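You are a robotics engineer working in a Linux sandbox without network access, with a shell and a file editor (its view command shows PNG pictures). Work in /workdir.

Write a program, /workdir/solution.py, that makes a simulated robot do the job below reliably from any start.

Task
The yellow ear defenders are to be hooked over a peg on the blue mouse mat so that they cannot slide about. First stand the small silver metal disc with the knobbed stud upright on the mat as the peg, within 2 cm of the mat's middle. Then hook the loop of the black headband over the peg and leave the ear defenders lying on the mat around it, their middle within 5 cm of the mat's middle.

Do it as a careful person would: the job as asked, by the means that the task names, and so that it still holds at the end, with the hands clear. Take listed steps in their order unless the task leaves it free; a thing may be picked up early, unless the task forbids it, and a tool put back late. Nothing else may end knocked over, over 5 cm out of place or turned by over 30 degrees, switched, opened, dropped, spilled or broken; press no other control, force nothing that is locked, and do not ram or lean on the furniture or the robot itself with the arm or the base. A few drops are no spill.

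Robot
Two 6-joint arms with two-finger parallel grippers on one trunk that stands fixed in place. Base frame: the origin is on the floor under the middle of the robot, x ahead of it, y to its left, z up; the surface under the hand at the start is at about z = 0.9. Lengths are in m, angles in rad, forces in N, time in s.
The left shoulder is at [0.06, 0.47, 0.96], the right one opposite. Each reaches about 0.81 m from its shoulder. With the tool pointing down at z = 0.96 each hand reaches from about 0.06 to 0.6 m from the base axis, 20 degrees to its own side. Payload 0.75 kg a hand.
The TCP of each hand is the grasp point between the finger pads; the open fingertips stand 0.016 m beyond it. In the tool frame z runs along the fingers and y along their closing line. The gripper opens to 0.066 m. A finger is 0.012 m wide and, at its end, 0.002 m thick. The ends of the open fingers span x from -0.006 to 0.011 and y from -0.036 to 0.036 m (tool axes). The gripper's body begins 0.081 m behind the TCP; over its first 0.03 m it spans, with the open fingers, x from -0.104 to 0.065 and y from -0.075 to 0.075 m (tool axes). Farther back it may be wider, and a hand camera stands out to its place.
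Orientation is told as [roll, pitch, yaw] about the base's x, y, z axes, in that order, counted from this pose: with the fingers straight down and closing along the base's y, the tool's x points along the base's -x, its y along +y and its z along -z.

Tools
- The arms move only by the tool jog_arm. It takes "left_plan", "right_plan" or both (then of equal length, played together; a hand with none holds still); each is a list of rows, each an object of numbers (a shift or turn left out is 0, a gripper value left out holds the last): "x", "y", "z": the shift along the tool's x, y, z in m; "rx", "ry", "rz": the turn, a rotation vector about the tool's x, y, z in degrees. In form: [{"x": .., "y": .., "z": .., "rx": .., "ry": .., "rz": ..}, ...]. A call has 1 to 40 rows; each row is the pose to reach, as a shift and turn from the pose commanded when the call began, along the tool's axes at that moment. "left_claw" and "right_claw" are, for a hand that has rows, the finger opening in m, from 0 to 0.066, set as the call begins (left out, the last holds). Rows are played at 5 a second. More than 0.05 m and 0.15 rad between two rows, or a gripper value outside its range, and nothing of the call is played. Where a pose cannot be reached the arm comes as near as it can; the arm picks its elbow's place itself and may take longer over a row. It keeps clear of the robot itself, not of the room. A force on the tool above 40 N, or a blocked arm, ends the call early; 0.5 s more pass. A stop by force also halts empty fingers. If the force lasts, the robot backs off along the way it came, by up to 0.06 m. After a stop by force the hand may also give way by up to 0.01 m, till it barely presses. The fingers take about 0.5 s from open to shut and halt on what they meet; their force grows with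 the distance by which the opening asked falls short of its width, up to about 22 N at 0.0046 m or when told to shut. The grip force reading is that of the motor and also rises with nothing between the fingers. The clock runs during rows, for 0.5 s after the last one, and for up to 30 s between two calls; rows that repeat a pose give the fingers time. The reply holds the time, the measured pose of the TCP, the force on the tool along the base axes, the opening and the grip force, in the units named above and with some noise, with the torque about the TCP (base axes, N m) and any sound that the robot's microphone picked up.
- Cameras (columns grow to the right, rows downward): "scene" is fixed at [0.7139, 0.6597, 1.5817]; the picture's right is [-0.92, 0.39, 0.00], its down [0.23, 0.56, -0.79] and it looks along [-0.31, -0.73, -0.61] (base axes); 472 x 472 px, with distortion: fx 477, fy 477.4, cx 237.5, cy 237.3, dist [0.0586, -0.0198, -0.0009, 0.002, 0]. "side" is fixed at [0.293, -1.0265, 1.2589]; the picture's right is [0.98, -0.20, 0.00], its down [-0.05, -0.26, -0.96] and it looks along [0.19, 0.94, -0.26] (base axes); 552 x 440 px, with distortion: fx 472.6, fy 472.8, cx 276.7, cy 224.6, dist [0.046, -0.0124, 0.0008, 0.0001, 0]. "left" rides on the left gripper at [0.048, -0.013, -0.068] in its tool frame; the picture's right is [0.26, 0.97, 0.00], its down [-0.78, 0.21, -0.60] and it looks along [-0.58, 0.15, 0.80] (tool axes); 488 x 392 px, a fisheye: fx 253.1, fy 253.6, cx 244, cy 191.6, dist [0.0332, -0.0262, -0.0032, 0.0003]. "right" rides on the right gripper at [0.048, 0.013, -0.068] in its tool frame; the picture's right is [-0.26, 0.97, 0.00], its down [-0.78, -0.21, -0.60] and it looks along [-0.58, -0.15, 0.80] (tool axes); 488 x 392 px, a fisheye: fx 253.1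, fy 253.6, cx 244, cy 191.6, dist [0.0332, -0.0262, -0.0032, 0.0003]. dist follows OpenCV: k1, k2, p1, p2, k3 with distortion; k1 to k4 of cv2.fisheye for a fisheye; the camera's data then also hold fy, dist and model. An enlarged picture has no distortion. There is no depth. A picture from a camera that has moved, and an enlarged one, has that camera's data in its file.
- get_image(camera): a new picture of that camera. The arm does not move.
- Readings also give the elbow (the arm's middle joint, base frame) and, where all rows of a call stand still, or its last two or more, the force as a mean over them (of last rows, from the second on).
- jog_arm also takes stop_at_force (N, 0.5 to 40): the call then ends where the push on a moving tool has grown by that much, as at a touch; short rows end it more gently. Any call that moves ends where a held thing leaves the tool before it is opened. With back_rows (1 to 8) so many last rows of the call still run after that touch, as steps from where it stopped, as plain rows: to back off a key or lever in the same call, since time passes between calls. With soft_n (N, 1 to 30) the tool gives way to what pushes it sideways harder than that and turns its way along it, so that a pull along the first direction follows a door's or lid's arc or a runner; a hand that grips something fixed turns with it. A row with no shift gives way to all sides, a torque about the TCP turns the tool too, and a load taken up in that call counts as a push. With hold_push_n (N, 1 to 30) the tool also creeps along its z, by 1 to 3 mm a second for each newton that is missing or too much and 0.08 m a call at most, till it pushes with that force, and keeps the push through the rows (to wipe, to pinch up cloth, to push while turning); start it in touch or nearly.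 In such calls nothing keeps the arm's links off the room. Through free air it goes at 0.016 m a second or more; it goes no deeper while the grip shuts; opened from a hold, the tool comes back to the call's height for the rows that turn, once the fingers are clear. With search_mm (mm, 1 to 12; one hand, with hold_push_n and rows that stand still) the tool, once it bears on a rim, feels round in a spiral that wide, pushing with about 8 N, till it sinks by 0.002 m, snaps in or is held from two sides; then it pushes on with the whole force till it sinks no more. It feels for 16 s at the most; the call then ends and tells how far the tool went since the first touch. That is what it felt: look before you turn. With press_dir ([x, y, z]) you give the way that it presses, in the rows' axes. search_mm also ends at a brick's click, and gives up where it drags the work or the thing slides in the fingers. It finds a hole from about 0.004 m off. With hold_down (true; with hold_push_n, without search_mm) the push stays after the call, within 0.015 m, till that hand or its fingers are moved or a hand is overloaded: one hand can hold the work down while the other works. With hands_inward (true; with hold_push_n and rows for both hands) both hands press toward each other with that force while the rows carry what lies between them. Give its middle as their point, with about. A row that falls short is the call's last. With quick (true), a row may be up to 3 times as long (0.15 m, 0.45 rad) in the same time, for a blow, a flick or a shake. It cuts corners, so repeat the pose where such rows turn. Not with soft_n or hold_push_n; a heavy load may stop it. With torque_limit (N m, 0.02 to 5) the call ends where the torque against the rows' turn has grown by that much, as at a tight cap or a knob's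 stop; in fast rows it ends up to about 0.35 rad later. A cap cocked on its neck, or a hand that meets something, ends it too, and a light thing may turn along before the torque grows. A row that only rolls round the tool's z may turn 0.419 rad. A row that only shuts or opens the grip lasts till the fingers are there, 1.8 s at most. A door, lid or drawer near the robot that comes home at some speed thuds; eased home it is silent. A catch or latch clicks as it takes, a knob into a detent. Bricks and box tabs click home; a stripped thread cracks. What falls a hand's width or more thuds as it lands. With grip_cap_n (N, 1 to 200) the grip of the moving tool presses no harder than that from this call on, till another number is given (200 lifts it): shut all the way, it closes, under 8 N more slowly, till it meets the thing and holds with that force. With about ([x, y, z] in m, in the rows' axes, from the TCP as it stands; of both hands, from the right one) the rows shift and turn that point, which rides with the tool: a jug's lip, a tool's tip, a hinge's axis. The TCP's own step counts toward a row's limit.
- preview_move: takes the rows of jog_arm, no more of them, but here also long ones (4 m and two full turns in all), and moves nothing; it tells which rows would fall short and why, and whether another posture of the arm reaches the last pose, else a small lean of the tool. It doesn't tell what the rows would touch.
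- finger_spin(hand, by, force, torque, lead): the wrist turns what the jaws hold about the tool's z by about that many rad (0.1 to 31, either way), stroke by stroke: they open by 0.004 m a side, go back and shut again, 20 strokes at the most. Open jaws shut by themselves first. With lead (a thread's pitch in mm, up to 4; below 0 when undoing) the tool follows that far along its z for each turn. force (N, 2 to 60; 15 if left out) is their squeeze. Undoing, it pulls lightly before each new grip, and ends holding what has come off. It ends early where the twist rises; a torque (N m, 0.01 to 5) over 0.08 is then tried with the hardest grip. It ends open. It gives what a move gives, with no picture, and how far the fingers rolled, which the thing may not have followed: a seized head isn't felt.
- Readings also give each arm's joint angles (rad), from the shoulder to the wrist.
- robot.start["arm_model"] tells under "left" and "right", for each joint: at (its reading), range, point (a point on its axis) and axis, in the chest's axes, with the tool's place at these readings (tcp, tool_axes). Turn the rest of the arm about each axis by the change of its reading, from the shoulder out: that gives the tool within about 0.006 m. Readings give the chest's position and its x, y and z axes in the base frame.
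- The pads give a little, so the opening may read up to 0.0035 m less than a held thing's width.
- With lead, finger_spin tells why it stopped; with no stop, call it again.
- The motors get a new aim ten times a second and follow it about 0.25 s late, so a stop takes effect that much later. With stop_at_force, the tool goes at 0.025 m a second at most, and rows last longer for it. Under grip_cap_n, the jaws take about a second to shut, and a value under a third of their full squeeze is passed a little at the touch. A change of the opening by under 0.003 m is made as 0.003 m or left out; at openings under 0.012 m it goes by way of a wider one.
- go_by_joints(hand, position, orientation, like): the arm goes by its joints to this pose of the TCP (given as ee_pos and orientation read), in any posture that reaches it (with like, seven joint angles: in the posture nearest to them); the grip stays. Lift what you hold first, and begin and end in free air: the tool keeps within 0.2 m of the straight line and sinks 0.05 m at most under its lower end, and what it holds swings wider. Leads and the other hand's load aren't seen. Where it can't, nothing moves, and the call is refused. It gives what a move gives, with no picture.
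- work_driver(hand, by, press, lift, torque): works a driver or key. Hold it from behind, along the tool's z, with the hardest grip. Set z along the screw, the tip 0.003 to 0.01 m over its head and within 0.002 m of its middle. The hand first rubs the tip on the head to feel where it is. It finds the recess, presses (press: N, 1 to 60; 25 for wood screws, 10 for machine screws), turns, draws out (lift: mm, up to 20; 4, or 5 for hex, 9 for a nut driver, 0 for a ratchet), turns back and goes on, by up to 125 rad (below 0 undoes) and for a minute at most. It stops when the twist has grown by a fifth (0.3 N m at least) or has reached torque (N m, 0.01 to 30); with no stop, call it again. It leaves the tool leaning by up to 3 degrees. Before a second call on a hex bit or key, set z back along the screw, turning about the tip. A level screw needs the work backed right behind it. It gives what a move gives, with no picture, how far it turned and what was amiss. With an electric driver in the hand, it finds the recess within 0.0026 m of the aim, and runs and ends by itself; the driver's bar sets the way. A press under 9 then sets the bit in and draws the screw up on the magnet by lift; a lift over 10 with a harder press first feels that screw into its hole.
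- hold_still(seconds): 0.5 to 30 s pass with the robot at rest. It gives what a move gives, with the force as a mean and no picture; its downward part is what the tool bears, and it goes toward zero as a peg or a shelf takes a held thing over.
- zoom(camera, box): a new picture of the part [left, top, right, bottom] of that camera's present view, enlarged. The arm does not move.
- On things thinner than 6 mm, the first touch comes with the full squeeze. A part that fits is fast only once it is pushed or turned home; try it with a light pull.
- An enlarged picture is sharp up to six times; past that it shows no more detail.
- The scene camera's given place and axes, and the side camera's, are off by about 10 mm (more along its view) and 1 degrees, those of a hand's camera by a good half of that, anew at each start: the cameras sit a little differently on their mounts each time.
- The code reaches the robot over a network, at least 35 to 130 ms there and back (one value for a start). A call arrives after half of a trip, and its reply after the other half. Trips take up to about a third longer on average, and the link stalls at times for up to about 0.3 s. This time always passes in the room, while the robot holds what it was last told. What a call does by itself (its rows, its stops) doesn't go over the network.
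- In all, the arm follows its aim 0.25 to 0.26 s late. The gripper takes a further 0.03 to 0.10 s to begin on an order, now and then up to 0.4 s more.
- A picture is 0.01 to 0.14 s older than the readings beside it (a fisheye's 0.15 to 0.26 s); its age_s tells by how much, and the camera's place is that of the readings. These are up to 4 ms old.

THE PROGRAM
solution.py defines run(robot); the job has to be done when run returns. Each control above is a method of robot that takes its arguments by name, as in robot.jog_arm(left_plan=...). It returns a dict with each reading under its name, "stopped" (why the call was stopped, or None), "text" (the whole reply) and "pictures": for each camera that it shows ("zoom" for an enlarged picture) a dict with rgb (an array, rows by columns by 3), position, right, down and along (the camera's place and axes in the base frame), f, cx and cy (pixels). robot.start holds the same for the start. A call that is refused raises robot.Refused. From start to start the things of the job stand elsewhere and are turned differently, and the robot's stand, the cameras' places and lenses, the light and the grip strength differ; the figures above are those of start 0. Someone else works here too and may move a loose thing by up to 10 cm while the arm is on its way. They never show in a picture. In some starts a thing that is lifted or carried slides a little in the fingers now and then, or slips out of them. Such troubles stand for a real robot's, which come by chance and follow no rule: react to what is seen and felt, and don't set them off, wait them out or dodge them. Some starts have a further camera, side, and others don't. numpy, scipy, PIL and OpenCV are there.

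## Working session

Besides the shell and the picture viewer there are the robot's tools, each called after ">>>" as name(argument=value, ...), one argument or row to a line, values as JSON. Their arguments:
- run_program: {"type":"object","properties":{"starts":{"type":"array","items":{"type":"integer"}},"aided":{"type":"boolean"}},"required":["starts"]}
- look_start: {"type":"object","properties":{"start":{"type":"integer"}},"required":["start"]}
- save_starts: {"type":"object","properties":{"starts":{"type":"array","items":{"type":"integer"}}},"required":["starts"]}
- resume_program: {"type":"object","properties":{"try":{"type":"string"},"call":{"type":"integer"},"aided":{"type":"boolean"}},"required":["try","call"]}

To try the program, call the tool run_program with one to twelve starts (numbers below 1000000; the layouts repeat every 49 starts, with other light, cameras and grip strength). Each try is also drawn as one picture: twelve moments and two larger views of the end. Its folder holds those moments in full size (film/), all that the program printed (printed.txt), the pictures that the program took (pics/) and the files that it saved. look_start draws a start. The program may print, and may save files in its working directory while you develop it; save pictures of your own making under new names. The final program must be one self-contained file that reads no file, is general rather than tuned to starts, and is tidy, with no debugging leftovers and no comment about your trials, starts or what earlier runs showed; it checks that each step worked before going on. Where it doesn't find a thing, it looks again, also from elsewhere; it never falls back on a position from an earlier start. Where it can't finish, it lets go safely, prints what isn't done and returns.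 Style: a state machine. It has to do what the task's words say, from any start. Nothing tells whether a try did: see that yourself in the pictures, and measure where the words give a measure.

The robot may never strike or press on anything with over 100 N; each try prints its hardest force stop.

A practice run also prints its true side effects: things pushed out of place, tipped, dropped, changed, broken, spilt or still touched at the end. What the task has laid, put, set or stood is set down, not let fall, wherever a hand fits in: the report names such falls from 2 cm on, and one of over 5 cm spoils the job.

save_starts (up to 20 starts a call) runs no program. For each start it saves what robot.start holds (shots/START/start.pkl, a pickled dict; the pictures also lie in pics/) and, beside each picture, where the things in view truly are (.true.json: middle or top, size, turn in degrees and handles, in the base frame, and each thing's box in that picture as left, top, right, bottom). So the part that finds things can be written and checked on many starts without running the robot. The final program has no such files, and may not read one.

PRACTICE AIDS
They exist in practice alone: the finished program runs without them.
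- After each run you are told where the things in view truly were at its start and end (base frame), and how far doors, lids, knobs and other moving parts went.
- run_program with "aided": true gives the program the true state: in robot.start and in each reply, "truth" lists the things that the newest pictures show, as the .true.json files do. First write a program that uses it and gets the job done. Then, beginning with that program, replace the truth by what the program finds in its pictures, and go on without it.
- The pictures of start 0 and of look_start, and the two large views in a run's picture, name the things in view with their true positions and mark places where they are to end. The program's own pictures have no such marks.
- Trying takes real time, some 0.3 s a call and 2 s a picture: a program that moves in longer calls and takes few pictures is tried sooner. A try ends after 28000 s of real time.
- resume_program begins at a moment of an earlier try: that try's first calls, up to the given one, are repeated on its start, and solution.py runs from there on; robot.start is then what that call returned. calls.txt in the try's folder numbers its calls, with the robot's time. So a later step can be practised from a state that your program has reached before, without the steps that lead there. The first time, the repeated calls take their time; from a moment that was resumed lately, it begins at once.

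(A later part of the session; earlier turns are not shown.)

View /workdir/runs/027_start46/film/07_109s.png

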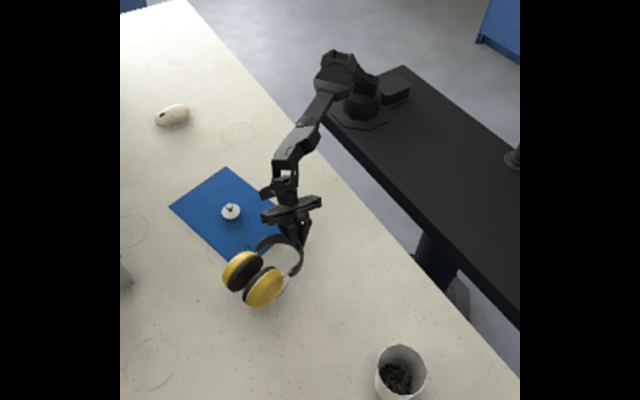

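View /workdir/pics/ends027.png

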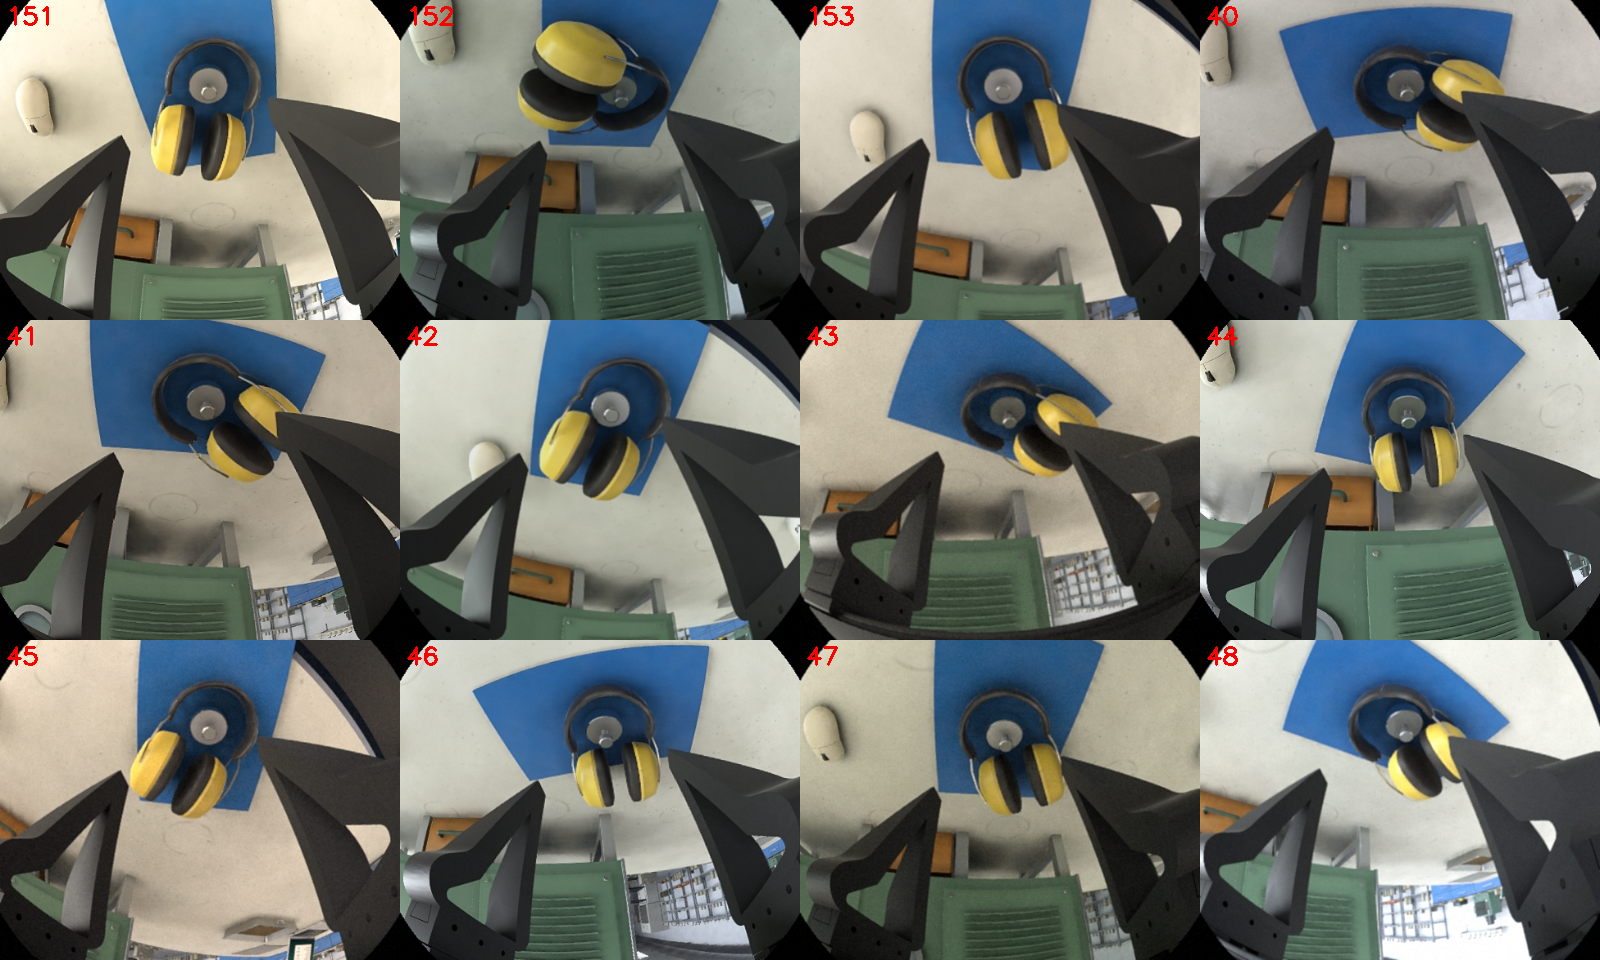

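```bash
cd /workdir && cmp solution.py runs/027_start48/solution.py && echo "solution.py is the tested file"; for k in 42 45; do echo == $k; cat runs/027_start$k/printed.txt; ls runs/027_start$k/film; done
```

```text
solution.py is the tested file
== 42
convey: stopped in row 11 (right hand): the held thing left the tool; the commanded pose is now the measured one
done: the ear defenders lie on the mat, hooked over the peg
00_0s.png
01_12s.png
02_36s.png
03_53s.png
04_63s.png
05_76s.png
06_95s.png
07_119s.png
08_137s.png
09_155s.png
10_183s.png
11_197s.png
== 45
lift: stopped in row 5 (left hand): the held thing left the tool; the commanded pose is now the measured one
done: the ear defenders lie on the mat, hooked over the peg
00_0s.png
01_13s.png
02_27s.png
03_48s.png
04_61s.png
05_76s.png
06_82s.png
07_96s.png
08_110s.png
09_127s.png
10_143s.png
11_155s.png
```

View /workdir/runs/027_start42/film.png

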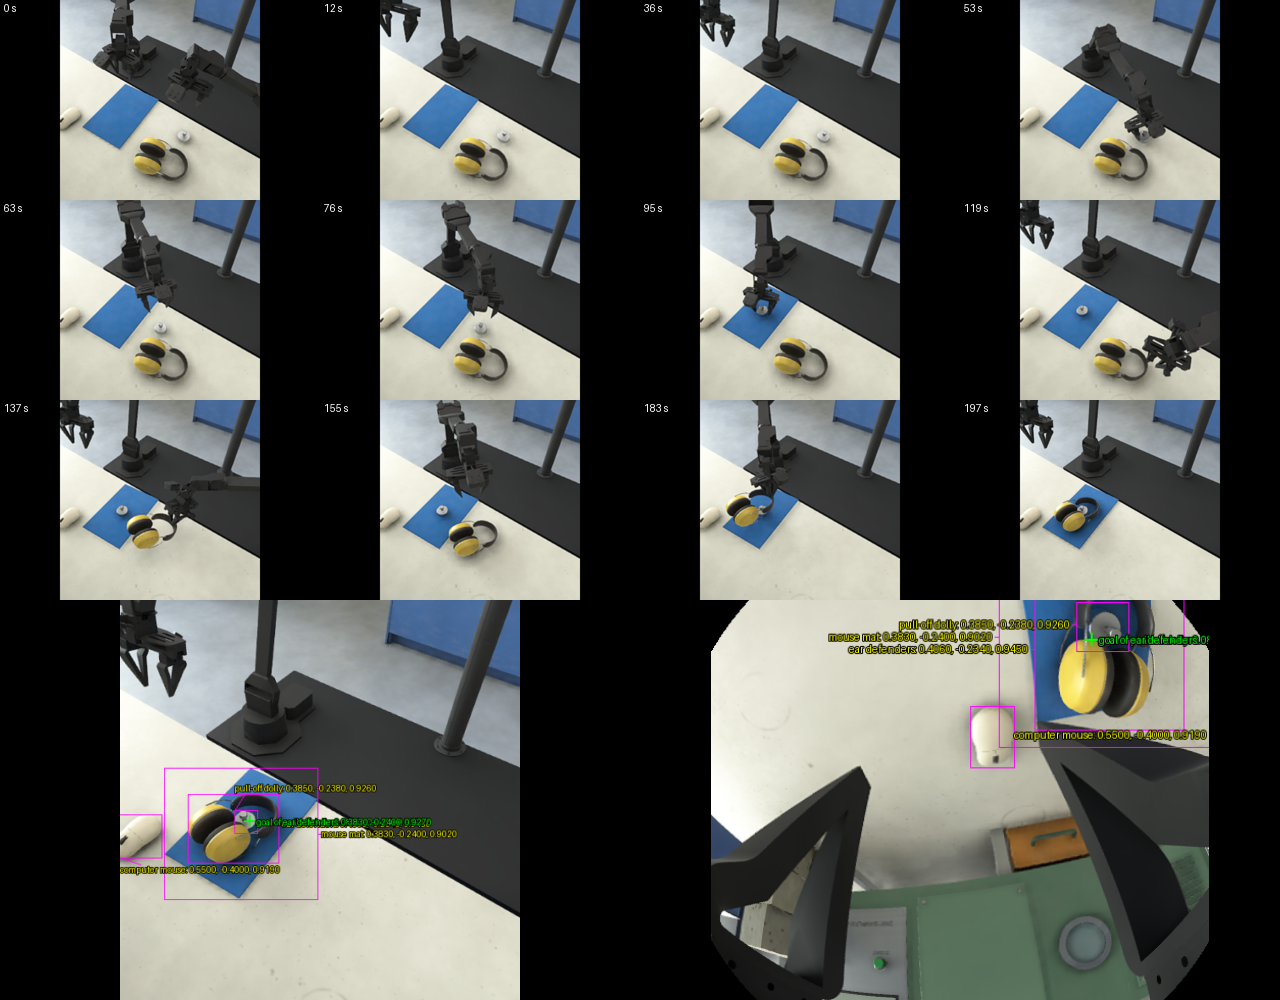

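View /workdir/runs/027_start45/film.png

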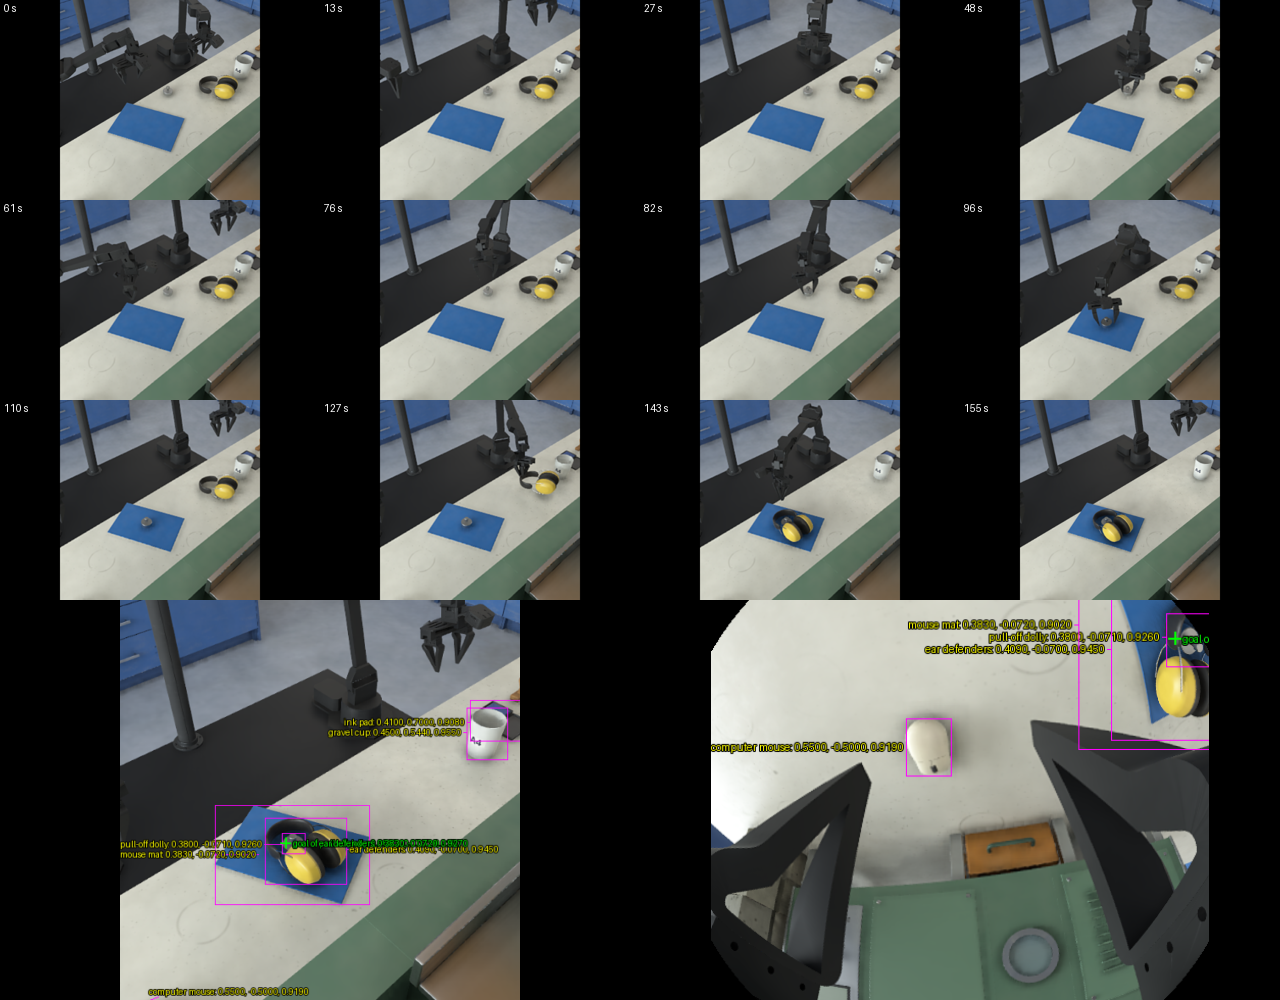

